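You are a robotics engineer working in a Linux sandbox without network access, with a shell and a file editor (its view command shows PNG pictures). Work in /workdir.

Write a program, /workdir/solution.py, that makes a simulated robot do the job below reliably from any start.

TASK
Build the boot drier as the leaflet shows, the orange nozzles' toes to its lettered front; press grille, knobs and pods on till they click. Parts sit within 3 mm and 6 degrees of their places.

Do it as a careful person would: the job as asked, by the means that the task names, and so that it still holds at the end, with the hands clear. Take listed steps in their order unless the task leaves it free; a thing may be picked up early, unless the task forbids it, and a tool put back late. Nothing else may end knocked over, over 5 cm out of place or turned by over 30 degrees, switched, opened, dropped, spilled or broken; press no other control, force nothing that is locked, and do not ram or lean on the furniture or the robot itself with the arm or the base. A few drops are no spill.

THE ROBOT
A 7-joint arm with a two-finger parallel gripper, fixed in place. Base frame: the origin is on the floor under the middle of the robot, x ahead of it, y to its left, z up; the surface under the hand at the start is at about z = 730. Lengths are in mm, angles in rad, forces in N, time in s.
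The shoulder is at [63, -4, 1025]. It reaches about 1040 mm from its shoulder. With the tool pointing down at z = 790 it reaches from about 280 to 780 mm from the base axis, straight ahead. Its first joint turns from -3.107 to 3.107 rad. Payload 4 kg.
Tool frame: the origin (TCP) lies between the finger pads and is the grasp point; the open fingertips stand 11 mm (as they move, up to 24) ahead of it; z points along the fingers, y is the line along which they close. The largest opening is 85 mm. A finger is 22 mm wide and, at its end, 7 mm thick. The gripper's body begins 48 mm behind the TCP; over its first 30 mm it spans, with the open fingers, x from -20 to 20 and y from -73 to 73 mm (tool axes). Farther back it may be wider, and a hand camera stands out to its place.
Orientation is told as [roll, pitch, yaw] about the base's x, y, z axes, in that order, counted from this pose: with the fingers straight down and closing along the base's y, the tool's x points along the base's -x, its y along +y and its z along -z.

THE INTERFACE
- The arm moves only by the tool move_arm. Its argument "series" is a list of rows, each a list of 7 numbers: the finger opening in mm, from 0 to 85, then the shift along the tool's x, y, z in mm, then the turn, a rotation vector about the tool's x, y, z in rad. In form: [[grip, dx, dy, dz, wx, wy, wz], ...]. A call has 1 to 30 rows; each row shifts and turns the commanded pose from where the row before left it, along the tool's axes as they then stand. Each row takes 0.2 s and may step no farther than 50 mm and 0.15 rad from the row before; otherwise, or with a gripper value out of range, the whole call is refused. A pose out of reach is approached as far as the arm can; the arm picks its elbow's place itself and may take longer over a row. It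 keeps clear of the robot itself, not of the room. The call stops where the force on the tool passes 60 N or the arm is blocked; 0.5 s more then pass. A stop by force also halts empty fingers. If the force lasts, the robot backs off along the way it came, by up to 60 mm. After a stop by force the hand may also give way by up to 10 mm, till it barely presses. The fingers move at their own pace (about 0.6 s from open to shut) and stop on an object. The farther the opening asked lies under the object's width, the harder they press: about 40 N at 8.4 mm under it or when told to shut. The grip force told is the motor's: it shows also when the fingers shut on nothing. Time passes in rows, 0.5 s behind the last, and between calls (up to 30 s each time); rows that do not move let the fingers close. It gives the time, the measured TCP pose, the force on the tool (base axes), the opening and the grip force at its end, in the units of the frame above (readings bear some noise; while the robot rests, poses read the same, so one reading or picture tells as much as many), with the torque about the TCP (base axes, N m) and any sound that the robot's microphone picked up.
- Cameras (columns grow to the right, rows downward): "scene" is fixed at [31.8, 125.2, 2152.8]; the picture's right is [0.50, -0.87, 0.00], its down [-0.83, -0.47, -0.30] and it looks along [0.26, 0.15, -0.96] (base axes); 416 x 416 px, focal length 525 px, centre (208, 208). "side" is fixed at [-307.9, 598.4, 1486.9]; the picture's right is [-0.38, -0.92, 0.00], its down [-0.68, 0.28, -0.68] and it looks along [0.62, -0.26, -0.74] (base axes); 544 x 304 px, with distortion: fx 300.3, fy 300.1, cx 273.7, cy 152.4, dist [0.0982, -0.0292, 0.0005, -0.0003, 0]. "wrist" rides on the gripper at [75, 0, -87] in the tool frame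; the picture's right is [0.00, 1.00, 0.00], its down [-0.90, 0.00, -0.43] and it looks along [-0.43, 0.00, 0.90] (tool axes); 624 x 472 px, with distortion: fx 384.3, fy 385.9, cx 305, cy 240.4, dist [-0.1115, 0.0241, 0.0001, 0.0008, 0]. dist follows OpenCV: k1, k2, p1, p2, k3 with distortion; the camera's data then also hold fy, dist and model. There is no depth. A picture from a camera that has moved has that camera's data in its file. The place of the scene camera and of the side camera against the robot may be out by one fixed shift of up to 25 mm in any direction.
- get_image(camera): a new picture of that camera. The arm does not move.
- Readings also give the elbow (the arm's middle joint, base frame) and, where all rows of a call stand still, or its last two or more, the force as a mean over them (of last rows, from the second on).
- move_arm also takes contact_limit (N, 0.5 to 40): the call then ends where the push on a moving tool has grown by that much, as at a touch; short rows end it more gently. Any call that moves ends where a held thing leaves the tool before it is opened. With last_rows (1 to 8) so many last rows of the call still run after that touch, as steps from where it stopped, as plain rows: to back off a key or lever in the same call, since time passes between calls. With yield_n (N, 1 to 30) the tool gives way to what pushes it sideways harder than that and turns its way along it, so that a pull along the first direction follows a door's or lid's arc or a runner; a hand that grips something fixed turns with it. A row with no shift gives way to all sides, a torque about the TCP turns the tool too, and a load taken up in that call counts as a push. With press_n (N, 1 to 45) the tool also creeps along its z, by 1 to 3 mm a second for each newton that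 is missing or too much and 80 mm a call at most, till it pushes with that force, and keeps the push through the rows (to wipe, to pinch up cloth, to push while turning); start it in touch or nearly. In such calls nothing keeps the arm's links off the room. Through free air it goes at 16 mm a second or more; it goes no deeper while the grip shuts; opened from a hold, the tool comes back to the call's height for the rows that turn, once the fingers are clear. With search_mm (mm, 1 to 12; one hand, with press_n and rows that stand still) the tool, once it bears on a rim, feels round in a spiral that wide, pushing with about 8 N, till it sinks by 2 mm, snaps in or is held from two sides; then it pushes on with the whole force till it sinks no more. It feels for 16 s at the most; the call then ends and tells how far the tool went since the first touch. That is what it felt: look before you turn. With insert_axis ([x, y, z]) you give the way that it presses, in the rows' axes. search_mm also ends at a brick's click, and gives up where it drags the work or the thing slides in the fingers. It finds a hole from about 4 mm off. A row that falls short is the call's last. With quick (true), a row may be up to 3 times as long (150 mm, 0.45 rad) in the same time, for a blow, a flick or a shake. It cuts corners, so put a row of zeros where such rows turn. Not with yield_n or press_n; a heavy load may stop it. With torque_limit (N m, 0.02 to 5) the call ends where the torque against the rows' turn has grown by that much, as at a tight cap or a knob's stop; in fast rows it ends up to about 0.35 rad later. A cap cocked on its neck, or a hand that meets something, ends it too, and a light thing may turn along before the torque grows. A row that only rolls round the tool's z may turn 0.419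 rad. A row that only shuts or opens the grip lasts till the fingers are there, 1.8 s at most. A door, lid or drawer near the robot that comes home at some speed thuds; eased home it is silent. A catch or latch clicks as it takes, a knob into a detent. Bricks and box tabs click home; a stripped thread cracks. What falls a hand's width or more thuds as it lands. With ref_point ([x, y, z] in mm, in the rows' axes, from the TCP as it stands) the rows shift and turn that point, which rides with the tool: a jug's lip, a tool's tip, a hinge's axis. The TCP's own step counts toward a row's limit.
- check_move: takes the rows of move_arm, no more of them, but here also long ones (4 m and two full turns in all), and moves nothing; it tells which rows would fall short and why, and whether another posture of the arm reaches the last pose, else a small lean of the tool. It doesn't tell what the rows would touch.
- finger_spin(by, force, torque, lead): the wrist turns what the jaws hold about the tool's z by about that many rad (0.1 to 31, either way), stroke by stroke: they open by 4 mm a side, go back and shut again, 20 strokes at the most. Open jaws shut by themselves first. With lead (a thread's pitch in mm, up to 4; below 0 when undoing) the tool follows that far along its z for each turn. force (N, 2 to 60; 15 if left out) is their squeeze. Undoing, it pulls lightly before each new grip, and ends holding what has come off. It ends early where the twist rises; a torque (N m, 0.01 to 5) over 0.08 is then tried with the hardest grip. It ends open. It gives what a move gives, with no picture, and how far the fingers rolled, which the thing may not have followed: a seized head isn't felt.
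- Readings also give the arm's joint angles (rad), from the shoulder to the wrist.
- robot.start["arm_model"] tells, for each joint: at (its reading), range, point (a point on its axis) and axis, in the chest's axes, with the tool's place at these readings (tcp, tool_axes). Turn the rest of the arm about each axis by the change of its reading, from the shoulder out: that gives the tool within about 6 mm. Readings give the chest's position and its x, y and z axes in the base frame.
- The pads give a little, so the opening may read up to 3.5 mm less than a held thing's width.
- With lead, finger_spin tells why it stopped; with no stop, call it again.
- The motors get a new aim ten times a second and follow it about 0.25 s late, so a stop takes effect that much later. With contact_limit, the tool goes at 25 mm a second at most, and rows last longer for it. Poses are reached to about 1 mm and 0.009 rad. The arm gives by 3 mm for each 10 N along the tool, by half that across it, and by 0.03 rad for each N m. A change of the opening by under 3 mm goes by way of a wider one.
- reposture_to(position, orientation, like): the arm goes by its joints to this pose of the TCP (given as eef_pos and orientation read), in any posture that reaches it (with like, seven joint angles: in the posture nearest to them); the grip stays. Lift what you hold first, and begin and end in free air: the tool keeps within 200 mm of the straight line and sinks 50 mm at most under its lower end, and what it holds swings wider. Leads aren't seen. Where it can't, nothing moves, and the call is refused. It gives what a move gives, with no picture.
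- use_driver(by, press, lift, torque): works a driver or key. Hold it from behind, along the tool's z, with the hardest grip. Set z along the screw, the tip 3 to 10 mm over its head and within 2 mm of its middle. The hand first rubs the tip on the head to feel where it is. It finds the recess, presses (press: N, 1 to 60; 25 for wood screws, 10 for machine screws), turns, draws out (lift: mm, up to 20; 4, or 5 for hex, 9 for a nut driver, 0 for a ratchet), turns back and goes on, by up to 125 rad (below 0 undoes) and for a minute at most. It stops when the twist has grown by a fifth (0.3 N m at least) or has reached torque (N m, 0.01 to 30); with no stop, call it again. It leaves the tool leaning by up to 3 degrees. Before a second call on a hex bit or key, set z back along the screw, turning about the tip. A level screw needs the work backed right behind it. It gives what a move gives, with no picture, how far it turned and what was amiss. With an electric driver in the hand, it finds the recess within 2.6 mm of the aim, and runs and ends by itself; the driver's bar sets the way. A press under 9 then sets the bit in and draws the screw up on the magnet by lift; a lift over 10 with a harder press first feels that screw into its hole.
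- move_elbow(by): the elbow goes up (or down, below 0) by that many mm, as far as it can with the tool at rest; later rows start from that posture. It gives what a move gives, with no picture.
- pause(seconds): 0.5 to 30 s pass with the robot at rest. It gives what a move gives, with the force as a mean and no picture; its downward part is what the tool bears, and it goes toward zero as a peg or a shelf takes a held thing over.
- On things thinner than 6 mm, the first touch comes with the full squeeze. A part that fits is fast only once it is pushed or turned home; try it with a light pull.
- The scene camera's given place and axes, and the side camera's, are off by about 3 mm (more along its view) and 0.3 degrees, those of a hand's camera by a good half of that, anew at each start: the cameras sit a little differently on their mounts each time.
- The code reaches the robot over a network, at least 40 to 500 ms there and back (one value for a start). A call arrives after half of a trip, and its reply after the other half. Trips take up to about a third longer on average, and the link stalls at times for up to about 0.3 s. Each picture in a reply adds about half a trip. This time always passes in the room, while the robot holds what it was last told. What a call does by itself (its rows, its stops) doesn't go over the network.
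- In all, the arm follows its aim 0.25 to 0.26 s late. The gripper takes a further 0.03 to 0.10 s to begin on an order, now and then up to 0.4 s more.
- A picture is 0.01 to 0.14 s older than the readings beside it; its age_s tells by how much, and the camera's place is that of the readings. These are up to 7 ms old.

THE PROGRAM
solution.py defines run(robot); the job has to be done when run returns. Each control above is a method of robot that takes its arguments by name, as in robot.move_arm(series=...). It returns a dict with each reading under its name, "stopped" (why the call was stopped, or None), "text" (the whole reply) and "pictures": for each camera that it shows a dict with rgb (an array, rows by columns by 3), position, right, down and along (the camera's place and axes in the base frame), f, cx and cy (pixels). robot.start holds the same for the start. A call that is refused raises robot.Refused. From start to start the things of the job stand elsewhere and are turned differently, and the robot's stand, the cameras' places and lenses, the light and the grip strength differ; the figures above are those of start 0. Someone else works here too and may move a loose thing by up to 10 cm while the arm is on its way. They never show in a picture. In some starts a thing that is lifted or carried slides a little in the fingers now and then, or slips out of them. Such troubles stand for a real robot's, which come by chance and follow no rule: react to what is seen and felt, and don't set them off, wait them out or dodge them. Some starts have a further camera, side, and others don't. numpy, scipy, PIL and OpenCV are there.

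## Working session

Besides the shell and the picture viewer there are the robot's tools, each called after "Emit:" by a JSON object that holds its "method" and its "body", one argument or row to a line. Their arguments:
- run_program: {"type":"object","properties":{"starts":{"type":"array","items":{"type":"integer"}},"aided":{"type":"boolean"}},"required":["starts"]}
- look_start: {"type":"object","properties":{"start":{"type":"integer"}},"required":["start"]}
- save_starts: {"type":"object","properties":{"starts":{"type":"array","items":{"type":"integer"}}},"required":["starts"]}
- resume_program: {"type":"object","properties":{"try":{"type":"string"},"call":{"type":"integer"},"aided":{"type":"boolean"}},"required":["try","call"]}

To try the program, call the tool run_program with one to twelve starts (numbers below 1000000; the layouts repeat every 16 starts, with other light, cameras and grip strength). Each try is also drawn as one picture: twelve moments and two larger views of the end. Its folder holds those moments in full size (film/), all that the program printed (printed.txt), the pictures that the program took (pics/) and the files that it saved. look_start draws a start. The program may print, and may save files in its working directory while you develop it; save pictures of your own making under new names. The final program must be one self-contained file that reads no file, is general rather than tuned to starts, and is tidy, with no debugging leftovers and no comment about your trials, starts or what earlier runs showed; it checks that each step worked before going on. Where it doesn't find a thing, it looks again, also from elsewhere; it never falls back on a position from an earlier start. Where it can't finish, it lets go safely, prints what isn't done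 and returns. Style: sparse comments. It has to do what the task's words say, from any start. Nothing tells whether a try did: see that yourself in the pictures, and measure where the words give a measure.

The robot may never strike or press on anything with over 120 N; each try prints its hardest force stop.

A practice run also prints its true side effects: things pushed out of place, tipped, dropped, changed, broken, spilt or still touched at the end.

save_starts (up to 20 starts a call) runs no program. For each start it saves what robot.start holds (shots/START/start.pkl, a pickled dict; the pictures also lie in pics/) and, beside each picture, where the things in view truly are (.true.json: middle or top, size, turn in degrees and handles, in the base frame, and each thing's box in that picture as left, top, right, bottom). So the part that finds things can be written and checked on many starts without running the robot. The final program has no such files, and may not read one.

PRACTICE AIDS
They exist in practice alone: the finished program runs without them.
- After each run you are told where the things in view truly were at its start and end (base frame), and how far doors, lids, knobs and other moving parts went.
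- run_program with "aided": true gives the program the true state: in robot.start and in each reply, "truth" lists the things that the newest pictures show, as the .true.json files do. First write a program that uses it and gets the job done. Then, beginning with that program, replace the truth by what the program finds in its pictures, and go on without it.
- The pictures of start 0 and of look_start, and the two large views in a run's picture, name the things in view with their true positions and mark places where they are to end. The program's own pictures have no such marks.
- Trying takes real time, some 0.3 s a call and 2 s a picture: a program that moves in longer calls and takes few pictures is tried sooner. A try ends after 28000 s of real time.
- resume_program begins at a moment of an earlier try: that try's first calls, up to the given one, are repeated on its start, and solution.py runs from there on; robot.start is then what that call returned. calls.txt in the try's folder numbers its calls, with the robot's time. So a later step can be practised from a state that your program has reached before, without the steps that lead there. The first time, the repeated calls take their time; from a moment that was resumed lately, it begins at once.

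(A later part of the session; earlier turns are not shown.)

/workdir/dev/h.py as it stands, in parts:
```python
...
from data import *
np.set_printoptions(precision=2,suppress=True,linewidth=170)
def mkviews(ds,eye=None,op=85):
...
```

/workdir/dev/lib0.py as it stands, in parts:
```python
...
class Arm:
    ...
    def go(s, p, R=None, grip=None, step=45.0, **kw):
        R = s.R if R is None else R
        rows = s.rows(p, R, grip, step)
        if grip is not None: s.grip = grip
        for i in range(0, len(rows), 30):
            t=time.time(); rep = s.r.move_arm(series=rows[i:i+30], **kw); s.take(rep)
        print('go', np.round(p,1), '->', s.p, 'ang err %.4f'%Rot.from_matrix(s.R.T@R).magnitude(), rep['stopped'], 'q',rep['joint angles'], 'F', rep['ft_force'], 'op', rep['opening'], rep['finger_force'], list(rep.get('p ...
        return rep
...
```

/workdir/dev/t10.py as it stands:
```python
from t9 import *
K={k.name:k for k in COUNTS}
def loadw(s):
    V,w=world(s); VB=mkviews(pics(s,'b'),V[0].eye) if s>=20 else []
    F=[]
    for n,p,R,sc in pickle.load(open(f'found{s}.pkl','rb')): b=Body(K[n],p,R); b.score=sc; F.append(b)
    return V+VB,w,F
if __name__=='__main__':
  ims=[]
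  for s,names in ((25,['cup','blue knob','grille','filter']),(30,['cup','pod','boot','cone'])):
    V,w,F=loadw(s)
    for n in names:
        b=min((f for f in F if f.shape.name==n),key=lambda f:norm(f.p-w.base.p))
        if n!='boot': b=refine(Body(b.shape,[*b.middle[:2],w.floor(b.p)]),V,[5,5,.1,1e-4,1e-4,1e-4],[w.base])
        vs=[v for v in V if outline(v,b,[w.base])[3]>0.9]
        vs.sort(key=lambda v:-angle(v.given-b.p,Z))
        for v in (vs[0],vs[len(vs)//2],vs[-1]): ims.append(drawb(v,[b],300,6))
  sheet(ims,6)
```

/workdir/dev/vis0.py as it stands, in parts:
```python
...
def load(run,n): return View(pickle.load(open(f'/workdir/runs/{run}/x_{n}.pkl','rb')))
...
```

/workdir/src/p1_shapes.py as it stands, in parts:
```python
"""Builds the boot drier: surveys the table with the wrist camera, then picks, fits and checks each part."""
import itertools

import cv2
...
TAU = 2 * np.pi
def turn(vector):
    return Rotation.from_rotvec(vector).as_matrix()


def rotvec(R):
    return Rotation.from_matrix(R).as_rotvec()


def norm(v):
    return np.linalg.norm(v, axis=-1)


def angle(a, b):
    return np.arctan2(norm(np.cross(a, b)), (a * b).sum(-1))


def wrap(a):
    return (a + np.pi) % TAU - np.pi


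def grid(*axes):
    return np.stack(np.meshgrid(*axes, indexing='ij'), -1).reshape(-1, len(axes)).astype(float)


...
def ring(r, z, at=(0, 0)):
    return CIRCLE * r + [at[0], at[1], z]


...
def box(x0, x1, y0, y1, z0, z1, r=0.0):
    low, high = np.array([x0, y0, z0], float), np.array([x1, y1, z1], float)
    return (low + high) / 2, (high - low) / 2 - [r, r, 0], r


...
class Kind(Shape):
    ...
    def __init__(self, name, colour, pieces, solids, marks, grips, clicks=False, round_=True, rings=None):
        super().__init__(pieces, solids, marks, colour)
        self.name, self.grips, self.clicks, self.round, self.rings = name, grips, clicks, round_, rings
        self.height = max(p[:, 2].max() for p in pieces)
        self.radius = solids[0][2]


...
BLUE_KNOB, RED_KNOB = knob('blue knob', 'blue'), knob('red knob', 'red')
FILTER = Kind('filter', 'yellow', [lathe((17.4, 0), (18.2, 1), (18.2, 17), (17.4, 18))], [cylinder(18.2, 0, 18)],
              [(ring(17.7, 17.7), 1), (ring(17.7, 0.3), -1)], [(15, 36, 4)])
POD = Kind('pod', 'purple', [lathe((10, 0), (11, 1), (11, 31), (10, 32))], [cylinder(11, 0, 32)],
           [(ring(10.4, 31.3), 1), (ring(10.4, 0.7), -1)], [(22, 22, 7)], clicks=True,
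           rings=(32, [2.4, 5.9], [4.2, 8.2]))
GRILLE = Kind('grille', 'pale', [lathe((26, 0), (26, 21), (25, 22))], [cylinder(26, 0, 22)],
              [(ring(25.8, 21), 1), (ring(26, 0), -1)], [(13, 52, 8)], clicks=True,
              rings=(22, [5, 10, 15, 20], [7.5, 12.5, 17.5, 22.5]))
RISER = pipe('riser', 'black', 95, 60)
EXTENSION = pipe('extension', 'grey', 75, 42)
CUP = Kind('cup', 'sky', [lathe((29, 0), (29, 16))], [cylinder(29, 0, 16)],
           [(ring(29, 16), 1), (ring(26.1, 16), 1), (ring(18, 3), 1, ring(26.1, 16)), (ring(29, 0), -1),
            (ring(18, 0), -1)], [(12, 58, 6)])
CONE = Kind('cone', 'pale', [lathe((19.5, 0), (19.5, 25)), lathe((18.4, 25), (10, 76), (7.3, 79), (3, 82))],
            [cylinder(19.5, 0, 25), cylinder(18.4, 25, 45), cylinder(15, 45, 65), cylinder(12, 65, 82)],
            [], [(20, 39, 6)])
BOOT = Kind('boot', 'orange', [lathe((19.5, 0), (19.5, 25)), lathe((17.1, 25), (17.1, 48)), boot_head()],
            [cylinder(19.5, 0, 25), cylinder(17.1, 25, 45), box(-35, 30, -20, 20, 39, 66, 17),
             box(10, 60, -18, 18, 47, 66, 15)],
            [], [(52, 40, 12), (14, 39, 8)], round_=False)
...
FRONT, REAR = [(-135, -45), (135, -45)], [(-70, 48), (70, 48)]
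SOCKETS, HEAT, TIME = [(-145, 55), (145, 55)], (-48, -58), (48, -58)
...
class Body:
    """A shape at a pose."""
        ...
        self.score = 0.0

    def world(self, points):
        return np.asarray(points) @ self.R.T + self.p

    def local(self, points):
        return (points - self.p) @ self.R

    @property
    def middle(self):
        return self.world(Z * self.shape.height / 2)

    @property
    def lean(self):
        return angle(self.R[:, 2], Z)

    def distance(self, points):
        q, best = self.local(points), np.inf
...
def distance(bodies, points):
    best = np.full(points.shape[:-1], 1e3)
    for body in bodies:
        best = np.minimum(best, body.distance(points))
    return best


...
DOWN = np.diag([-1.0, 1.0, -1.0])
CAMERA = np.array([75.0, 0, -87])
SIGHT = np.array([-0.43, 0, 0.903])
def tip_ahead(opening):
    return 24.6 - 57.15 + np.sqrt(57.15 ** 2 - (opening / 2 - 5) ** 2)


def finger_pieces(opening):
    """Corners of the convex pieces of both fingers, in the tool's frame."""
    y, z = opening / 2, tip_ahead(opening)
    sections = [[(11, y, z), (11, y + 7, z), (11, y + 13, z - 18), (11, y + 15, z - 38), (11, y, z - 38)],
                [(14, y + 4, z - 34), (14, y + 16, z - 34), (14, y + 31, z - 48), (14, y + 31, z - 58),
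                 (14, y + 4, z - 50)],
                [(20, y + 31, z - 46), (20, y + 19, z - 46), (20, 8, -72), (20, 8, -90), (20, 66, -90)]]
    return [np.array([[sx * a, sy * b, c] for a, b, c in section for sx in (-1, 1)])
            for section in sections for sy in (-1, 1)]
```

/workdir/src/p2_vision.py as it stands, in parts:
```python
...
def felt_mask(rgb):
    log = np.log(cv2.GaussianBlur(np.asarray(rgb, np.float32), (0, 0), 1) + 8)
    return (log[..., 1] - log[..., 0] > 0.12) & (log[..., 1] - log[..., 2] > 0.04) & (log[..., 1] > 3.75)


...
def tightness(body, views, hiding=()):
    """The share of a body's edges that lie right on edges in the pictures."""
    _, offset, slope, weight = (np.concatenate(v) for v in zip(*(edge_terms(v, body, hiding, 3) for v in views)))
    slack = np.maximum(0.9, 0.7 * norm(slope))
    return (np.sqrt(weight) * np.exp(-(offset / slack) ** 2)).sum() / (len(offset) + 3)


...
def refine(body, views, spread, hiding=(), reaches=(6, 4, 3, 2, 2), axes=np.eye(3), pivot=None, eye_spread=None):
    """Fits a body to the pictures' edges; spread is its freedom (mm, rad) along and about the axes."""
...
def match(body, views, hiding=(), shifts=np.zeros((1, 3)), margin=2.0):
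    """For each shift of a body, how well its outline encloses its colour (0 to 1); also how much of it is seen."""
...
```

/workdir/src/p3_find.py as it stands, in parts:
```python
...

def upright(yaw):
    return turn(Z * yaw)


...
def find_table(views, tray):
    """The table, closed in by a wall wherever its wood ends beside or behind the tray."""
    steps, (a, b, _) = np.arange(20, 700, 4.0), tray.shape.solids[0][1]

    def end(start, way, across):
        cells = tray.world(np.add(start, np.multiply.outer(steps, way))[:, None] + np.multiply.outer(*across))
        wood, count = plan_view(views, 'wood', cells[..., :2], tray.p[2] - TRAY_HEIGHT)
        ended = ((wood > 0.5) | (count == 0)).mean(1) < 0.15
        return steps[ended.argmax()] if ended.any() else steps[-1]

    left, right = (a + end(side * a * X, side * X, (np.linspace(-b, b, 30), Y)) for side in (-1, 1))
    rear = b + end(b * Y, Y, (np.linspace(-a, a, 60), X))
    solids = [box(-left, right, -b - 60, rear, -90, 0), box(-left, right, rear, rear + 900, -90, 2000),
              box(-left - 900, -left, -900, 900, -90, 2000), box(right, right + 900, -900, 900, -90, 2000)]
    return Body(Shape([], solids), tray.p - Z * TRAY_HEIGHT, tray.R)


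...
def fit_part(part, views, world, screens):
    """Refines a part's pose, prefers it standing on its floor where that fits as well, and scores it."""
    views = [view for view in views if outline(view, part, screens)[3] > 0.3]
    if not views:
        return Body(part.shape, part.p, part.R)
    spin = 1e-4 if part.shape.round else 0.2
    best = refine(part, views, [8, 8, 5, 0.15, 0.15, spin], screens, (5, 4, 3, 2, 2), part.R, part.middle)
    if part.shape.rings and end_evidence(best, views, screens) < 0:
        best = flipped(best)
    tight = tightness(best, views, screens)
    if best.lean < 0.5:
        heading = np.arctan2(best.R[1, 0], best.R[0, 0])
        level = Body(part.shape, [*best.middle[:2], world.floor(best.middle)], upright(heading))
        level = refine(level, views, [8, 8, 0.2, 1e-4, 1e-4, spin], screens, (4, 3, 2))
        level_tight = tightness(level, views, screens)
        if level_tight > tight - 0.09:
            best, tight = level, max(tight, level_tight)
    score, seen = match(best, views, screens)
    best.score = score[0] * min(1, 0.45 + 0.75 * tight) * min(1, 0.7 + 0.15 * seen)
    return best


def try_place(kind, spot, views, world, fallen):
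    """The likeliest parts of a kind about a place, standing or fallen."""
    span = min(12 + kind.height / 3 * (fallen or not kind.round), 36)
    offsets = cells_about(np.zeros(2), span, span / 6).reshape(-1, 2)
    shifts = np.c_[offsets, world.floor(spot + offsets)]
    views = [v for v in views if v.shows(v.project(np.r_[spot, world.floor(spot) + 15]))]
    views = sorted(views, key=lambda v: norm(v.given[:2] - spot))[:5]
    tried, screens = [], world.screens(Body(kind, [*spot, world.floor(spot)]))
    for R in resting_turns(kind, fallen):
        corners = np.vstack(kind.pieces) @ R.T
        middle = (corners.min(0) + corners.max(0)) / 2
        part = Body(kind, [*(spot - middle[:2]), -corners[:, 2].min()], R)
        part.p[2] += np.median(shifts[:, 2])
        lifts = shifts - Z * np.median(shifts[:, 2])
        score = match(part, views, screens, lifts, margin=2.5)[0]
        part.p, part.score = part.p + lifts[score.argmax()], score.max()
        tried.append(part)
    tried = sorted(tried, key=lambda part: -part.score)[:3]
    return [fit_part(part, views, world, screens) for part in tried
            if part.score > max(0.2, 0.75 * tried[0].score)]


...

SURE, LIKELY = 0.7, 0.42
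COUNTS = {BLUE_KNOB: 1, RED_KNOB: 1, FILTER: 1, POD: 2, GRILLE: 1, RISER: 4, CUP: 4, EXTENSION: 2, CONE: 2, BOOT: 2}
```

```bash
cd /workdir
python - <<'E'
import pickle
d=pickle.load(open('/workdir/shots/5/start.pkl','rb'))
for k,v in d.items():
    if k not in('pictures','text','truth'): print(k,str(v)[:1300])
for s in range(16):
    d=pickle.load(open(f'/workdir/shots/{s}/start.pkl','rb')); print(s,d['eef_pos'],d['orientation'],d['joint angles'],d['chest position'],list(d['pictures']))
E
grep -n -i "snap\|stop" runs/006_start0/printed.txt | cut -c1-330 | head -8
```

```text
stopped None
t 0.0
eef_pos [330.9, -319.3, 1076.1]
orientation [0.0, 0.0, 0.0]
ft_force [-1.2, 0.1, -0.2]
moment [0.01, -0.03, 0.0]
opening 85.2
finger_force 0.0
joint angles [-0.846, 0.258, 0.033, 1.459, -0.009, 1.424, -2.262]
elbow [126.5, -82.3, 1432.8]
chest position [-0.1, 0.1, 1024.6]
chest axes [[1.0, 0.0004, 0.0], [-0.0004, 1.0, 0.0], [0.0, 0.0, 1.0]]
arm_model {'at': [-0.84648, 0.25813, 0.03281, 1.45944, -0.00855, 1.42419, -2.2616], 'range': [[-3.05433, 3.05433], [-2.19911, 2.19911], [-3.05433, 3.05433], [0.03491, 2.53073], [-3.05433, 3.05433], [-2.04204, 2.04204], [-3.05433, 3.05433]], 'point': [[60.0, 0.0, -128.4], [56.0, -3.6, 0.0], [86.8, -48.0, 203.4], [127.3, -84.2, 406.8], [263.6, -238.9, 376.3], [330.6, -319.6, 360.8], [330.7, -319.5, 193.3]], 'axis': [[0.0, 0.0, 1.0], [0.749, 0.6626, 0.0], [-0.1691, 0.1912, -0.9669], [0.7696, 0.6384, -0.0084], [-0.6307, 0.7622, 0.1461], [0.7704, 0.6375, 0.0], [0.0, 0.0, 1.0]], 'slides': [False, False, False, False, False, False, False], 'tcp': [330.7, -319.4, 51.3], 'tool_axes': [[-1.0, -0.0005, 0.0], [-0.0005, 1.0, 0.0], [0.0, 0.0, -1.0]]}
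0 [369.6, 273.6, 1003.8] [0.0, 0.0, 0.0] [0.581, 0.298, -0.185, 1.649, 0.058, 1.199, 2.363] [-0.1, -0.0, 1024.7] ['scene', 'wrist', 'side']
1 [64.5, 425.5, 1035.1] [0.0, 0.0, 0.0] [1.539, 0.295, -0.024, 1.543, 0.007, 1.304, 1.578] [-0.1, 0.1, 1024.7] ['scene', 'wrist', 'side']
2 [425.3, 174.1, 1104.4] [0.0, 0.0, 0.0] [0.068, 0.257, -0.503, 1.407, 0.122, 1.508, 2.578] [0.0, 0.0, 1024.8] ['scene', 'wrist', 'side']
3 [517.0, -167.5, 1029.1] [0.0, 0.0, 0.0] [0.093, 0.497, 0.738, 1.363, -0.332, 1.405, -2.503] [0.0, -0.2, 1024.6] ['scene', 'wrist', 'side']
4 [93.1, 450.2, 1010.7] [0.0, 0.0, 0.0] [1.452, 0.374, -0.061, 1.511, 0.023, 1.258, 1.625] [-0.0, -0.1, 1024.6] ['scene', 'wrist', 'side']
5 [330.9, -319.3, 1076.1] [0.0, 0.0, 0.0] [-0.846, 0.258, 0.033, 1.459, -0.009, 1.424, -2.262] [-0.1, 0.1, 1024.6] ['scene', 'wrist', 'side']
6 [17.8, 459.5, 1010.0] [0.0, 0.0, 0.0] [1.66, 0.394, 0.0, 1.48, 0.0, 1.267, 1.482] [0.1, -0.1, 1024.9] ['scene', 'wrist', 'side']
7 [299.9, 348.5, 1046.7] [0.0, 0.0, 0.0] [0.946, 0.283, -0.026, 1.52, 0.007, 1.337, 2.169] [0.1, -0.0, 1024.9] ['scene', 'wrist', 'side']
8 [175.4, 332.6, 1111.7] [0.0, 0.0, 0.0] [1.236, 0.093, 0.002, 1.552, 0.0, 1.497, 1.909] [0.2, 0.1, 1024.8] ['scene', 'wrist', 'side']
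9 [120.1, 356.7, 1090.6] [0.0, 0.0, 0.0] [1.395, 0.119, -0.007, 1.587, 0.0, 1.436, 1.74] [0.0, -0.0, 1024.9] ['scene', 'wrist', 'side']
10 [385.6, -250.6, 1112.4] [0.0, 0.0, 0.0] [-0.264, 0.241, 0.531, 1.393, -0.122, 1.539, -2.356] [-0.1, -0.0, 1024.8] ['scene', 'wrist', 'side']
11 [474.8, -93.2, 1049.5] [0.0, 0.0, 0.0] [0.241, 0.314, 0.644, 1.525, -0.19, 1.367, -2.723] [0.0, 0.0, 1024.8] ['scene', 'wrist', 'side']
12 [475.7, 263.1, 1040.3] [0.0, 0.0, 0.0] [0.353, 0.475, -0.346, 1.288, 0.157, 1.407, 2.452] [0.1, -0.1, 1024.8] ['scene', 'wrist', 'side']
13 [439.6, 319.6, 1061.4] [0.0, 0.0, 0.0] [0.654, 0.454, -0.073, 1.222, 0.031, 1.468, 2.419] [0.0, 0.0, 1024.8] ['scene', 'wrist', 'side']
14 [375.0, 321.3, 1037.6] [0.0, 0.0, 0.0] [0.757, 0.351, -0.049, 1.456, 0.017, 1.335, 2.334] [0.0, -0.0, 1024.9] ['scene', 'wrist', 'side']
15 [243.6, 389.9, 1007.4] [0.0, 0.0, 0.0] [1.077, 0.33, -0.068, 1.587, 0.023, 1.225, 1.993] [0.1, 0.1, 1024.8] ['scene', 'wrist', 'side']
7:   ins [419.2 347.  825. ] e [-1.1 -0.1  4.9] stopped in row 4: the force on the tool changed by F [0.3, 0.0, -2.2] op 27.8 39.9 {'heard': 'snap'}
19:   ins [426.9 421.4 830.6] e [ 1.  -0.2  5.3] stopped in row 5: the force on the tool changed by F [0.3, 0.3, 1.3] op 34.6 39.4 {}
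31:   ins [364.2 562.  835.6] e [ 1.6 -2.4  4.9] stopped in row 6: the force on the tool changed by F [2.6, -1.8, 1.0] op 21.4 39.8 {'heard': 'snap'}
40:   shut [628.4 -60.8 776.7] e [ 1.2 -2.1 12.8] stopped in row 1: the force on the tool passed its F [-0.9, 0.1, 4.1] op 27.9 0.0 {'mean force': [-20.13, -0.62, 41.39], 'stops so far': '1, the hardest at 60 N'}
41:   lift [622.7 -61.9 926.6] e [ 1.1 -3.2 -3.4]  F [-0.7, -0.1, -0.8] op 0.1 32.1 {'stops so far': '1, the hardest at 60 N'}
43:   ins [426.7 420.  846.2] e [-5.7 -2.4  7.5]  F [-1.0, -0.6, -0.6] op 0.1 32.7 {'stops so far': '1, the hardest at 60 N'}
45:   press [427.6 420.8 838.6] e [-4.8 -1.6 -0.1]  F [-4.6, -5.5, 23.8] op 0.1 30.3 {'mean force': [-2.94, -4.19, 18.06], 'stops so far': '1, the hardest at 60 N'}
47:   open [428.  421.1 837.9] e [ 0.4  0.3 -0.7]  F [1.1, -0.3, -0.8] op 68.6 0.1 {'mean force': [-0.17, -0.16, 0.6], 'stops so far': '1, the hardest at 60 N'}
```

```bash
cd /workdir/src; python - <<'E'
s=open('p1_shapes.py').read()
old=s[s.index("def finger_pieces(opening):"):]
new='''def finger_sections(opening):
    """The convex pieces of one finger as (half width along x, outline in the tool's y and z)."""
    y, z = opening / 2, tip_ahead(opening)
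    return [(11, np.array([(y, z), (y + 7, z), (y + 13, z - 18), (y + 15, z - 38), (y, z - 38)])),
            (14, np.array([(y + 4, z - 34), (y + 16, z - 34), (y + 31, z - 48), (y + 31, z - 58), (y + 4, z - 50)])),
            (20, np.array([(y + 31, z - 46), (y + 19, z - 46), (8, -72), (8, -90), (66, -90)]))]


def finger_pieces(opening):
    return [np.array([(sx * half, sy * y, z) for y, z in section for sx in (-1, 1)])
            for half, section in finger_sections(opening) for sy in (-1, 1)]


@functools.lru_cache(maxsize=None)
def hand_points(opening, width):
    """Points on the hand and wrist at an opening; the tips stand as far ahead as they will on that width."""
    points = [grid(np.linspace(-20, 20, 5), np.linspace(-20, 20, 5), [-48]),
              grid([52, 76, 100], np.linspace(-44, 44, 5), [-76, -122])]
    points += [ring(r, z)[::4] for r, z in [(38, -75), (38, -110)] + [(48, z) for z in range(-150, -380, -45)]]
    for (half, section), step in zip(finger_sections(opening), (7, 12, 18)):
        rim = np.vstack([np.linspace(a, b, int(norm(b - a) / step) + 1, endpoint=False)
                         for a, b in zip(section, np.roll(section, -1, 0))])
        rim[:, 1] += tip_ahead(width) - tip_ahead(opening)
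        for x, side in grid(np.linspace(-half, half, 5 if step == 7 else 3), [-1, 1]):
            points.append(np.c_[np.full(len(rim), x), rim * [side, 1]])
    return np.vstack(points)

'''
s=s.replace(old,new).replace("import itertools\n","import functools\nimport itertools\n")
s=s.replace("        self.radius = solids[0][2]\n","        self.radius, self.corners = solids[0][2], np.vstack(pieces)[::4]\n")
s=s.replace('''    @property
    def middle(self):''','''    def carried(self, p, R):
        """This body, given in a frame, with that frame at a pose."""
        return Body(self.shape, p + R @ self.p, R @ self.R)

    def seen_from(self, p, R):
        return Body(self.shape, (self.p - p) @ R, R.T @ self.R)

    def holder(self, hold):
        """The pose of the frame in which this body has the pose of hold."""
        R = self.R @ hold.R.T
        return self.p - R @ hold.p, R

    @property
    def middle(self):''')
open('p1_shapes.py','w').write(s)
s=open('p2_vision.py').read()
s=s.replace("    return (log[..., 1] - log[..., 0] > 0.12) & (log[..., 1] - log[..., 2] > 0.04) & (log[..., 1] > 3.75)","    green = log[..., 1] - log[..., 0]\n    return (green > 0.12) & (green < 0.45) & (log[..., 1] - log[..., 2] > 0.04) & (log[..., 1] > 3.75)")
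open('p2_vision.py','w').write(s)
s=open('p3_find.py').read()
s=s.replace("if level_tight > tight - 0.09:","if level_tight > tight - 0.09 or (best.lean < 0.1 and abs(best.p[2] - level.p[2]) < 2):")
s=s.replace("corners = np.vstack(kind.pieces) @ R.T","corners = kind.corners @ R.T")
s=s.replace("""    solids = [box(-left, right, -b - 60, rear, -90, 0), box(-left, right, rear, rear + 900, -90, 2000),
              box(-left - 900, -left, -900, 900, -90, 2000), box(right, right + 900, -900, 900, -90, 2000)]
""","""    solids = [box(-left, right, -b - 60, rear, -90, 0)]
    for gap, low in ((0, -90), (62, 235)):  # higher up, fittings may stand out from a wall
        solids += [box(-left, right, rear - gap, 3000, low, 2000), box(-3000, gap - left, -900, 900, low, 2000),
                   box(right - gap, 3000, -900, 900, low, 2000)]
""")
s=s.replace('''

SURE, LIKELY = 0.7, 0.42
COUNTS = {BLUE_KNOB: 1, RED_KNOB: 1, FILTER: 1, POD: 2, GRILLE: 1, RISER: 4, CUP: 4, EXTENSION: 2, CONE: 2, BOOT: 2}
''','''

def fit_held(hold, view, p, R):
    """Measures a gripped part in the tool's frame; it can have slid or swung between the pads only."""
    part, tried = hold.carried(p, R), []
    pivot, shifts = p + R @ Z * 10, grid(np.arange(-12, 12.1, 1.5), [0], np.arange(-8, 16.1, 4)) @ R.T
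    for swing in np.arange(-0.3, 0.31, 0.06):
        swung = part.seen_from(pivot, R).carried(pivot, R @ turn(Y * swing))
        score = match(swung, [view], (), shifts, 3.0)[0] - 0.002 * norm(shifts) - 0.1 * abs(swing)
        swung.p, swung.score = swung.p + shifts[score.argmax()], score.max()
        tried.append(swung)
    fits = []
    for start in [part] + sorted(tried, key=lambda body: -body.score)[:3]:
        fitted = refine(start, [view], [3, 0.4, 2, 0.006, 0.04, 0.02], (), (7, 5, 4, 3, 2.5), R, pivot)
        fitted.score = tightness(fitted, [view])
        fits.append(fitted)
    best = max(fits, key=lambda body: body.score + 0.06 * (body is fits[0]))
    hold = best.seen_from(p, R)
    hold.score = best.score
    return hold

''')
s=s.replace("def upright(yaw):","SURE, LIKELY = 0.66, 0.42\n\n\ndef upright(yaw):")
open('p3_find.py','w').write(s)
E
cat > p4_move.py <<'E'

# ---------------------------------------------------------------- moving

UPPER_ARM, FOREARM, WRIST = 420.8, 314.3, 310.0


class Trouble(Exception):
    pass


class Dropped(Trouble):
    pass


class Arm:
    def __init__(self, robot):
        self.robot, self.grip, self.width, self.heard = robot, 85.0, None, ''
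        joints = np.array(robot.start['arm_model']['point'])
        self.shoulder = np.array([*joints[0, :2], joints[1, 2]]) + robot.start['chest position']
        self.read(robot.start)

    def read(self, reply):
        self.p = np.array(reply['eef_pos'], float)
        self.R = Rotation.from_euler('xyz', reply['orientation']).as_matrix() @ DOWN
        self.opening, self.roll = reply['opening'], reply['joint angles'][6] + np.pi
        self.stopped = reply['stopped']
        self.heard += str(reply.get('heard', ''))

    def azimuth(self, p):
        return np.arctan2(p[1] - self.shoulder[1], p[0] - self.shoulder[0])

    def posture(self, p, R):
        """With the elbow up: the wrist's distance, its bend, the forearm's twist and the hand's roll (0 to 2 pi)."""
        wrist = p - WRIST * R[:, 2] - self.shoulder
        reach, out = norm(wrist), wrist * [1, 1, 0] / norm(wrist[:2])
        slope = angle(Z, wrist) + np.arccos(np.clip((reach ** 2 + FOREARM ** 2 - UPPER_ARM ** 2)
                                                    / (2 * reach * FOREARM), -1, 1))
        forearm = out * np.sin(slope) + Z * np.cos(slope)
        hinge = np.cross(forearm, R[:, 2])
        roll = np.arctan2(np.cross(R[:, 1], hinge) @ R[:, 2], hinge @ R[:, 1]) % TAU
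        return reach, angle(forearm, R[:, 2]), angle(np.cross(Z, out), hinge), roll

    def strain(self, p, R):
        """How awkward a pose is for the arm; infinite where it is out of reach."""
        reach, bend, twist, roll = self.posture(p, R)
        if not (250 < reach < 730 and 0.3 < bend < 1.95 and twist < 1.7 and abs(roll - np.pi) < 2.65):
            return np.inf
        return max(0, reach - 700, 280 - reach) / 30 + max(0, abs(roll - np.pi) - 2.1) * 2 + 0.3 * twist

    def polar(self, p, R, roll):
        """A pose as azimuth, radius, height, yaw and tilt about the arm's first axis, the yaw nearest to roll."""
        azimuth = self.azimuth(p)
        R = upright(-azimuth) @ R @ DOWN
        axis = np.cross(Z, R[:, 2])
        tilt = axis / (norm(axis) + 1e-12) * angle(Z, R[:, 2])
        yaw = roll + wrap(rotvec(turn(-tilt) @ R)[2] - roll)
        return np.array([azimuth, norm((p - self.shoulder)[:2]), p[2], yaw, tilt[0], tilt[1]])

    def pose(self, polar):
        """The inverse of polar, drawn in or out to where the wrist reaches."""
        azimuth, radius, z, yaw, *tilt = polar
        R = upright(azimuth) @ turn([*tilt, 0]) @ upright(yaw) @ DOWN
        p = np.array([*(self.shoulder + upright(azimuth) @ X * radius)[:2], z])
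        wrist = p - WRIST * R[:, 2] - self.shoulder
        near, far = (np.sqrt(max(limit ** 2 - wrist[2] ** 2, 1)) for limit in (250, 730))
        p[:2] += wrist[:2] * (np.clip(norm(wrist[:2]), near, far) / norm(wrist[:2]) - 1)
        return p, R

    def arc(self, p, R, level=0.0):
        """Poses that rise to a level, swing about the arm's first axis and come down to the goal."""
        a, b = self.polar(self.p, self.R, self.roll), self.polar(p, R, self.posture(p, R)[3])
        high_a, high_b = a.copy(), b.copy()
        high_a[2], high_b[2] = max(a[2], level), max(b[2], level)
        poses = []
        for u, v in ((a, high_a), (high_a, high_b), (high_b, b)):
            d = v - u
            n = max(norm([d[0] * max(u[1], v[1]), d[1], d[2]]) / 42, (abs(d[0] + d[3]) + norm(d[4:])) / 0.13)
            if n > 0.02:
                poses += [self.pose(w) for w in np.linspace(u, v, int(n) + 2)[1:]] + [self.pose(v)]
        return poses + [(p, R)]

    def rows(self, poses, step=48.0):
        rows, (p0, R0) = [], (self.p, self.R)
        for p, R in poses:
            shift, spin = p - p0, rotvec(R0.T @ R)
            n = int(max(norm(shift) / step, norm(spin) / 0.145)) + 1
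            for i in range(n):
                rows.append([float(v) for v in (self.grip, *(shift / n @ R0 @ turn(spin * i / n)), *(spin / n))])
            p0, R0 = p, R
        return rows

    def call(self, rows, **options):
        self.read(self.robot.move_arm(series=rows, **options))
        if self.width and (self.opening < self.width - 7 or 'left' in str(self.stopped)):
            self.check_hold()

    def check_hold(self):
        self.read(self.robot.pause(seconds=0.5))
        if self.opening < self.width - 7:
            self.width = None
            raise Dropped('it slipped out of the fingers')

    def follow(self, poses, step=48.0):
        rows = self.rows(poses, step)
        for i in range(0, len(rows), 30):
            self.call(rows[i:i + 30])
            if self.stopped:
                raise Trouble(self.stopped)
        p, R = poses[-1]
        if norm(p - self.p) > 15 or norm(rotvec(self.R.T @ R)) > 0.06:
            raise Trouble('the arm fell short')

    def shift(self, p, step=20.0):
        self.follow([(p, self.R)] * 2, step)

    def feel(self, p, limit, R=None, step=5.0):
        """Goes slowly toward a place and tells whether something was touched on the way."""
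        rows = self.rows([(p, self.R if R is None else R)], max(step, norm(p - self.p) / 28))
        self.call(rows, contact_limit=limit)
        return self.stopped is not None

    def fingers(self, grip):
        self.grip, self.width = float(grip), None
        self.call([[self.grip] + [0.0] * 6] * 2)


def clearance(points, p, R, bodies):
    near = [b for b in bodies if not isinstance(b.shape, Kind) or norm(b.p - p) < 300]
    return distance(near, points @ R.T + p).min()


def crowding(points, p, R, bodies):
    """A cost for little room about the hand, infinite where it would touch."""
    if clearance(points, p, R, bodies) < 1.5:
        return np.inf
    return (max(0, 9 - clearance(points, p + 6 * Z, R, bodies)) / 3) ** 2


def cheapest(options, extra, patience=400):
    """The option (cost, ...) with the least sum of its cost and extra(*rest), as (sum, result of extra)."""
    best = (np.inf, None)
    for cost, *rest in sorted(options, key=lambda option: option[0])[:patience]:
        if cost >= best[0] - 0.15:
            break
        more, result = extra(*rest)
        if cost + more < best[0]:
            best = (cost + more, result)
    return best

E
cat > p5_plan.py <<'E'

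# ---------------------------------------------------------------- planning

class Slot:
    """A place in the assembly: the foot's seat in the base's frame and the height at which it first engages."""

    def __init__(self, label, kind, at, seat, mouth, on=None, shoulder=None):
        self.label, self.kind, self.at, self.seat, self.mouth = label, kind, at, seat, mouth
        self.on, self.shoulder = on, shoulder

    def body(self, world):
        p = world.base.world([*self.at, self.seat])
        if self.on in world.placed:
            p[:2] = world.placed[self.on].p[:2]
        return Body(self.kind, p, upright(rotvec(world.base.R)[2] - np.pi / 2))


def leaflet_steps():
    sides = ('left', 'right')
    names = [f'{row} {side}' for row in ('rear', 'front') for side in sides]
    risers = [Slot(f'{name} riser', RISER, at, 0, 20) for name, at in zip(names, REAR + FRONT)]
    extensions = [Slot(f'{side} extension', EXTENSION, s.at, 75, 95, s) for side, s in zip(sides, risers)]
    return ([Slot('blue knob', BLUE_KNOB, TIME, 0, 12.5), Slot('red knob', RED_KNOB, HEAT, 0, 12.5),
             Slot('filter', FILTER, (0, 0), 0, 9.5)]
            + [Slot(f'{side} pod', POD, at, 0, 12) for side, at in zip(sides, SOCKETS)]
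            + [Slot('grille', GRILLE, (0, 0), 0, 18)] + risers
            + [Slot(f'{name} cup', CUP, s.at, 25, 95, s, shoulder=75) for name, s in zip(names, risers)]
            + extensions + [Slot(f'{side} cone', CONE, s.at, 75, 95, s) for side, s in zip(sides, risers[2:])]
            + [Slot(f'{side} boot', BOOT, s.at, 130, 150, s) for side, s in zip(sides, extensions)])


class Grasp:
    """A way to take a part: its pose in the tool's frame, the opening to come with, and where it is to go."""

    def __init__(self, part, hold, width, opening, back):
        self.part, self.hold, self.width, self.opening, self.back = part, hold, width, opening, back
        self.goal, self.direct = None, False

    def pose(self, back=0.0):
        p, R = self.part.holder(self.hold)
        return p - back * R[:, 2], R


class Planner:
    HOVER, RELEASE = 14, 14

    def __init__(self, arm, world):
        self.arm, self.world = arm, world

    def holds(self, part):
        """Ways to hold a part, as (cost, part turned about its axis, pose in the tool's frame, width, tilt on it)."""
        kind, axis = part.shape, part.R[:, 2]
        level = part.R.T @ np.cross(Z, axis)
        first = np.arctan2(-level[0], level[1]) if part.lean > 0.1 and kind.round else 0.0
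        tilts = np.radians(np.arange(-24, 24) * 7.5)
        for rank, (site, width, depth) in enumerate(kind.grips):
            spins = first + np.arange(24) * TAU / 24 if kind.round or rank else (0, np.pi)
            for spin, tilt in itertools.product(spins, tilts):
                R = upright(spin) @ turn(Y * tilt) @ DOWN
                lean = angle(part.R @ R[:, 2], -Z)
                if lean > 1.07 or abs((part.R @ R)[2, 1]) > 0.62:
                    continue
                turned = Body(kind, part.p, part.R @ upright(spin)) if kind.round else part
                R = turn(Y * tilt) @ DOWN if kind.round else R
                for less in range(0, depth, 3):
                    hold = Body(kind, Z * (tip_ahead(width) - depth + less) - site * R[2], R.T)
                    cost = 2 * rank + 0.3 * less + 1.5 * lean + 3 * abs((turned.R @ R)[2, 1])
                    yield cost, turned, hold, width, abs(tilt)

    def reach_for(self, part, hold, width, others):
        """The cost of coming to a hold, with the grasp."""
        p, R = part.holder(hold)
        top = max(self.world.tray.p[2] + 103, part.world(part.shape.corners)[:, 2].max() + 22)
        back = np.clip((top - p[2]) / -R[2, 2] + 25, 55, 135)
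        cost = max(self.arm.strain(q, R) for q in (p, p - back * R[:, 2], p + 45 * Z))
        best = (np.inf, None)
        for spare, extra in ((18, 0), (10, 0.7), (6, 2)):
            opening = min(width + spare, 85)
            points = hand_points(opening, width)
            if cost + extra < best[0] and clearance(points, p, R, [part]) > 0.5:
                total = cost + extra + crowding(points, p, R, others)
                on_the_way = (p - back * k * R[:, 2] for k in (0.2, 0.5, 1))
                if total < best[0] and all(clearance(points, q, R, others) > 2.5 for q in on_the_way):
                    best = (total, Grasp(part, hold, width, opening, back))
        return best

    def leave_cost(self, goal, hold, width, rise, others):
        p, R = goal.holder(hold)
        cost = max(self.arm.strain(q, R) for q in (p, p + rise * Z, p - 70 * R[:, 2]))
        if cost == np.inf or R[2, 2] > -0.45 or clearance(hand_points(width, width), p, R, others) < 0.8:
            return np.inf, None
        return cost + crowding(hand_points(min(width + self.RELEASE, 85), width), p, R, others), goal

    def seat(self, slot, hold, width, others):
        """The best turn of a held part in its slot."""
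        seat, options = slot.body(self.world), []
        for spin in np.arange(16) * TAU / 16 if slot.kind.round else [0]:
            goal = Body(slot.kind, seat.p, upright(spin) @ seat.R)
            p, R = goal.holder(hold)
            options.append((norm((p + R @ CAMERA - self.world.base.p)[:2]) / 200, goal))
        rise = slot.mouth - slot.seat + self.HOVER + 10
        return cheapest(options, lambda goal: self.leave_cost(goal, hold, width, rise, others))

    def free_spots(self, near, kind, others):
        tray = self.world.tray
        a, b, _ = tray.shape.solids[0][1] - 55
        spots = tray.world(grid(np.arange(-a, a, 20), np.arange(-b, b, 20), [0]))
        room = distance([body for body in others if body is not tray and body is not self.world.table], spots + 12 * Z)
        room = room - np.hypot(*kind.corners[:, :2].T).max()
        cost = np.abs(norm((spots - self.arm.shoulder)[:, :2]) - 470) / 90 + norm(spots - near) / 400
        cost, chosen = cost + np.maximum(0, 75 - room) / 14, []
        for i in np.argsort(cost):
            if room[i] > 20 and len(chosen) < 7 and all(norm(spots[i] - spot) > 55 for _, spot in chosen):
                chosen.append((cost[i], spots[i]))
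        return chosen

    def rest(self, hold, width, spots, lying, others):
        """The best pose on a free spot in which to leave a held part, standing or lying, for a better grasp."""
        kind, options = hold.shape, []
        turns = [turn((Y if kind.round else X) * side * np.pi / 2) for side in (-1, 1)] if lying else [np.eye(3)]
        for R0 in turns:
            low = (kind.corners @ R0.T)[:, 2].min()
            p, R = Body(kind, -Z * low, R0).holder(hold)
            if R[2, 2] > -0.45 or (hand_points(width, width) @ R.T + p)[:, 2].min() < 1.5:
                continue
            for (cost, spot), spin in itertools.product(spots, np.arange(12) * TAU / 12):
                R, out = upright(spin) @ R0, upright(self.arm.azimuth(spot)) @ X
                awkward = abs(R[:, 2] @ out) * 2 if lying else 0 if kind.round else 2 * max(0, R[:, 0] @ out + 0.3)
                goal = Body(kind, spot - Z * low - R[:, 2] * [1, 1, 0] * kind.height / 2, R)
                if distance(others, goal.world(kind.corners) + 16 * Z).min() > 14:
                    options.append((cost + awkward - goal.holder(hold)[1][2, 2] + 1, goal))
        return cheapest(options, lambda goal: self.leave_cost(goal, hold, width, 45, others))

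    def grasp(self, part, slot, failed=()):
        """Plans to take a part straight to its slot, or else to where it can be taken up better."""
        others, ends = self.world.bodies(without=part), {}
        holds = [option for option in self.holds(part) if self.arm.strain(*option[1].holder(option[2])) < np.inf]
        spots = self.free_spots(part.p, part.shape, others)

        def whole(way, turned, hold, width):
            key = (way, hold.p.round(1).tobytes(), hold.R.round(2).tobytes())
            if key not in ends:
                ends[key] = (self.seat(slot, hold, width, others) if way == 'seat'
                             else self.rest(hold, width, spots, way == 'lie', others))
            if ends[key][1] is None:
                return np.inf, None
            cost, grasp = self.reach_for(turned, hold, width, others)
            if grasp is None:
                return np.inf, None
            grasp.goal, grasp.direct = ends[key][1], way == 'seat'
            p, R = grasp.pose()
            cost += 3 * sum(norm(p - q) < 30 and abs(R[:, 1] @ Q[:, 1]) > 0.9 for q, Q in failed)
            return cost + ends[key][0] + 0.08 * abs(self.arm.posture(p, R)[3] - self.arm.roll), grasp

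        best = (np.inf, None)
        for way, price in (('seat', 0), ('stand', 9), ('lie', 20)):
            if best[0] > price + 4:
                options = [(price + cost + 2.5 * tilt * (way == 'seat'), way, turned, hold, width)
                           for cost, turned, hold, width, tilt in holds if way != 'seat' or tilt < 0.55]
                best = min(best, cheapest(options, whole, 900), key=lambda result: result[0])
        return best

    def vantage(self, target, sight, span, roll=None):
        """A clear pose from which the camera sees a target from span away, along about that sight."""
        arm, options, points = self.arm, [], hand_points(85, 85)
        bodies, azimuth = self.world.bodies(), arm.azimuth(target)
        tilts = [np.zeros(3)] + [upright(a) @ X * tilt for tilt in (0.22, 0.44) for a in np.arange(8) * TAU / 8]
        for tilt, yaw, extra in itertools.product(tilts, np.arange(1, 12) * TAU / 12, (0, 50)):
            R = upright(azimuth) @ turn(tilt) @ upright(yaw) @ DOWN
            cost = 3 * angle(R @ SIGHT, sight) + 0.4 * norm(tilt) + extra / 70
            cost += 0.1 * abs(yaw - arm.roll) if roll is None else abs(yaw - roll)
            options.append((cost, target - R @ (SIGHT * (span + extra) + CAMERA), R))

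        def check(p, R):
            cost, line = arm.strain(p, R), np.linspace(target, p + R @ CAMERA, 12)[2:]
            if cost == np.inf or clearance(points, p, R, bodies) < 20 or p[2] < self.world.tray.p[2] + 105:
                return np.inf, None
            return 0.4 * cost + 3 * (distance(bodies, line).min() < 0), (p, R)

        return cheapest(options, check)[1]

    def route(self, p, R, points):
        """The lowest arc to a pose that keeps the points of hand and load clear of everything."""
        arm, bodies = self.arm, self.world.bodies()
        level = min(p[2], arm.p[2])
        if norm((p - arm.p)[:2]) > 45 or norm(rotvec(arm.R.T @ R)) > 0.5:
            level = max(level, self.world.tray.p[2] + 108 - min((points @ Q[2]).min() for Q in (R, arm.R)))
        first, last = clearance(points, arm.p, arm.R, bodies), clearance(points, p, R, bodies)
        best = (-np.inf, None)
        for rise in range(0, 300, 25):
            poses = arm.arc(p, R, level + rise)
            run = np.cumsum([norm(a[0] - b[0]) + 60 * norm(rotvec(a[1].T @ b[1]))
                             for a, b in zip([(arm.p, arm.R)] + poses, poses)])
            needed = np.minimum(20, np.minimum(first + 0.2 * run, last + 0.2 * (run[-1] - run)) - 2)
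            spare = min(clearance(points, *pose, bodies) - need for pose, need in zip(poses, needed))
            if spare > 0:
                return poses
            best = max(best, (spare, poses), key=lambda result: result[0])
        if best[0] < -14:
            raise Trouble('no clear way')
        return best[1]

E
cd ../dev; sed -i 's/^np.set_printoptions/COUNTS={BLUE_KNOB:1,RED_KNOB:1,FILTER:1,POD:2,GRILLE:1,RISER:4,CUP:4,EXTENSION:2,CONE:2,BOOT:2}\nnp.set_printoptions/' h.py
cat > t14.py <<'E'
from t10 import *
class Rb: pass
def mkarm(s):
    r=Rb(); r.start=pickle.load(open(f'../shots/{s%16}/start.pkl','rb')); return Arm(r)
if __name__=='__main__':
  for s in map(int,sys.argv[1:]):
    V,w,F=loadw(s); w.loose=F; arm=mkarm(s); pl=Planner(arm,w); t0=time.time(); out=[]
    for slot in leaflet_steps():
        t1=time.time(); c=[(pl.grasp(p,slot),p) for p in w.loose if p.shape is slot.kind]
        (cost,g),p=min(c,key=lambda x:x[0][0]); n=0
        while True:
            if g is None: out.append(f'NONE {slot.label} {p.p.round()} lean {np.degrees(p.lean):.0f}'); break
            P,R=g.pose(); tl=np.degrees(angle(R[:,2],-Z)); b=np.degrees(angle(g.hold.R[:,2],-Z))
            if cost>3 or not g.direct: out.append(f'{slot.label} c{cost:.1f} at{p.p.round()} tilt{tl:.0f} beta{b:.0f} op{g.opening-g.width} '+('' if g.direct else f'-> lean{np.degrees(g.goal.lean):.0f} {g.goal.p.round()}'))
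            if g.direct or n>3: break
            w.loose.remove(p); p=g.goal; w.loose.append(p); cost,g=pl.grasp(p,slot); n+=1
        w.loose.remove(p); w.placed[slot]=slot.body(w)
    print(s,'%.0fs'%(time.time()-t0),'\n    '.join(['']+out))
E
python t14.py 16 17 18 19 20 21 22 23 > o1.txt 2>&1 & python t14.py 24 25 26 27 28 29 30 31 > o2.txt 2>&1; wait; cat o1.txt o2.txt
```

```text
16 18s 
17 20s 
    blue knob c5.4 at[659. 213. 742.] tilt30 beta30 op18 
18 16s 
19 35s 
    right extension c24.1 at[ 686. -371.  753.] tilt16 beta112 op18.0 -> lean90 [ 438. -266.  762.]
    right extension c13.2 at[ 438. -266.  762.] tilt30 beta60 op18.0 -> lean0 [ 379. -338.  742.]
20 18s 
21 14s 
    blue knob c3.6 at[ 235. -118.  730.] tilt15 beta15 op18 
22 13s 
23 28s 
    right extension c25.3 at[824. 292. 752.] tilt32 beta128 op18.0 -> lean90 [510. 152. 762.]
    right extension c13.4 at[510. 152. 762.] tilt37 beta53 op18.0 -> lean0 [506. 142. 742.]
24 35s 
    right extension c24.8 at[808. 233. 751.] tilt26 beta120 op18.0 -> lean90 [522.  14. 762.]
    right extension c12.9 at[522.  14. 762.] tilt30 beta60 op18.0 -> lean0 [522.  51. 742.]
25 16s 
26 69s 
    NONE front right riser [ 685. -169.  751.] lean 93
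    right extension c24.4 at[ 477. -399.  751.] tilt3 beta98 op18.0 -> lean90 [ 400. -208.  762.]
    right extension c15.6 at[ 400. -208.  762.] tilt30 beta60 op18.0 -> lean0 [ 359. -236.  742.]
27 15s 
28 14s 
29 15s 
    blue knob c17.9 at[338. 115. 744.] tilt40 beta53 op18 -> lean0 [116. 519. 742.]
30 12s 
31 57s 
    right pod c24.6 at[ 270. -406.  739.] tilt0 beta90 op18 -> lean90 [351. 372. 753.]
    right pod c15.0 at[351. 372. 753.] tilt37 beta53 op18 -> lean0 [365. 364. 742.]
    front right riser c24.4 at[ 643. -254.  750.] tilt4 beta98 op18.0 -> lean90 [324. 388. 762.]
    front right riser c12.8 at[324. 388. 762.] tilt30 beta60 op18.0 -> lean0 [365. 364. 742.]
```

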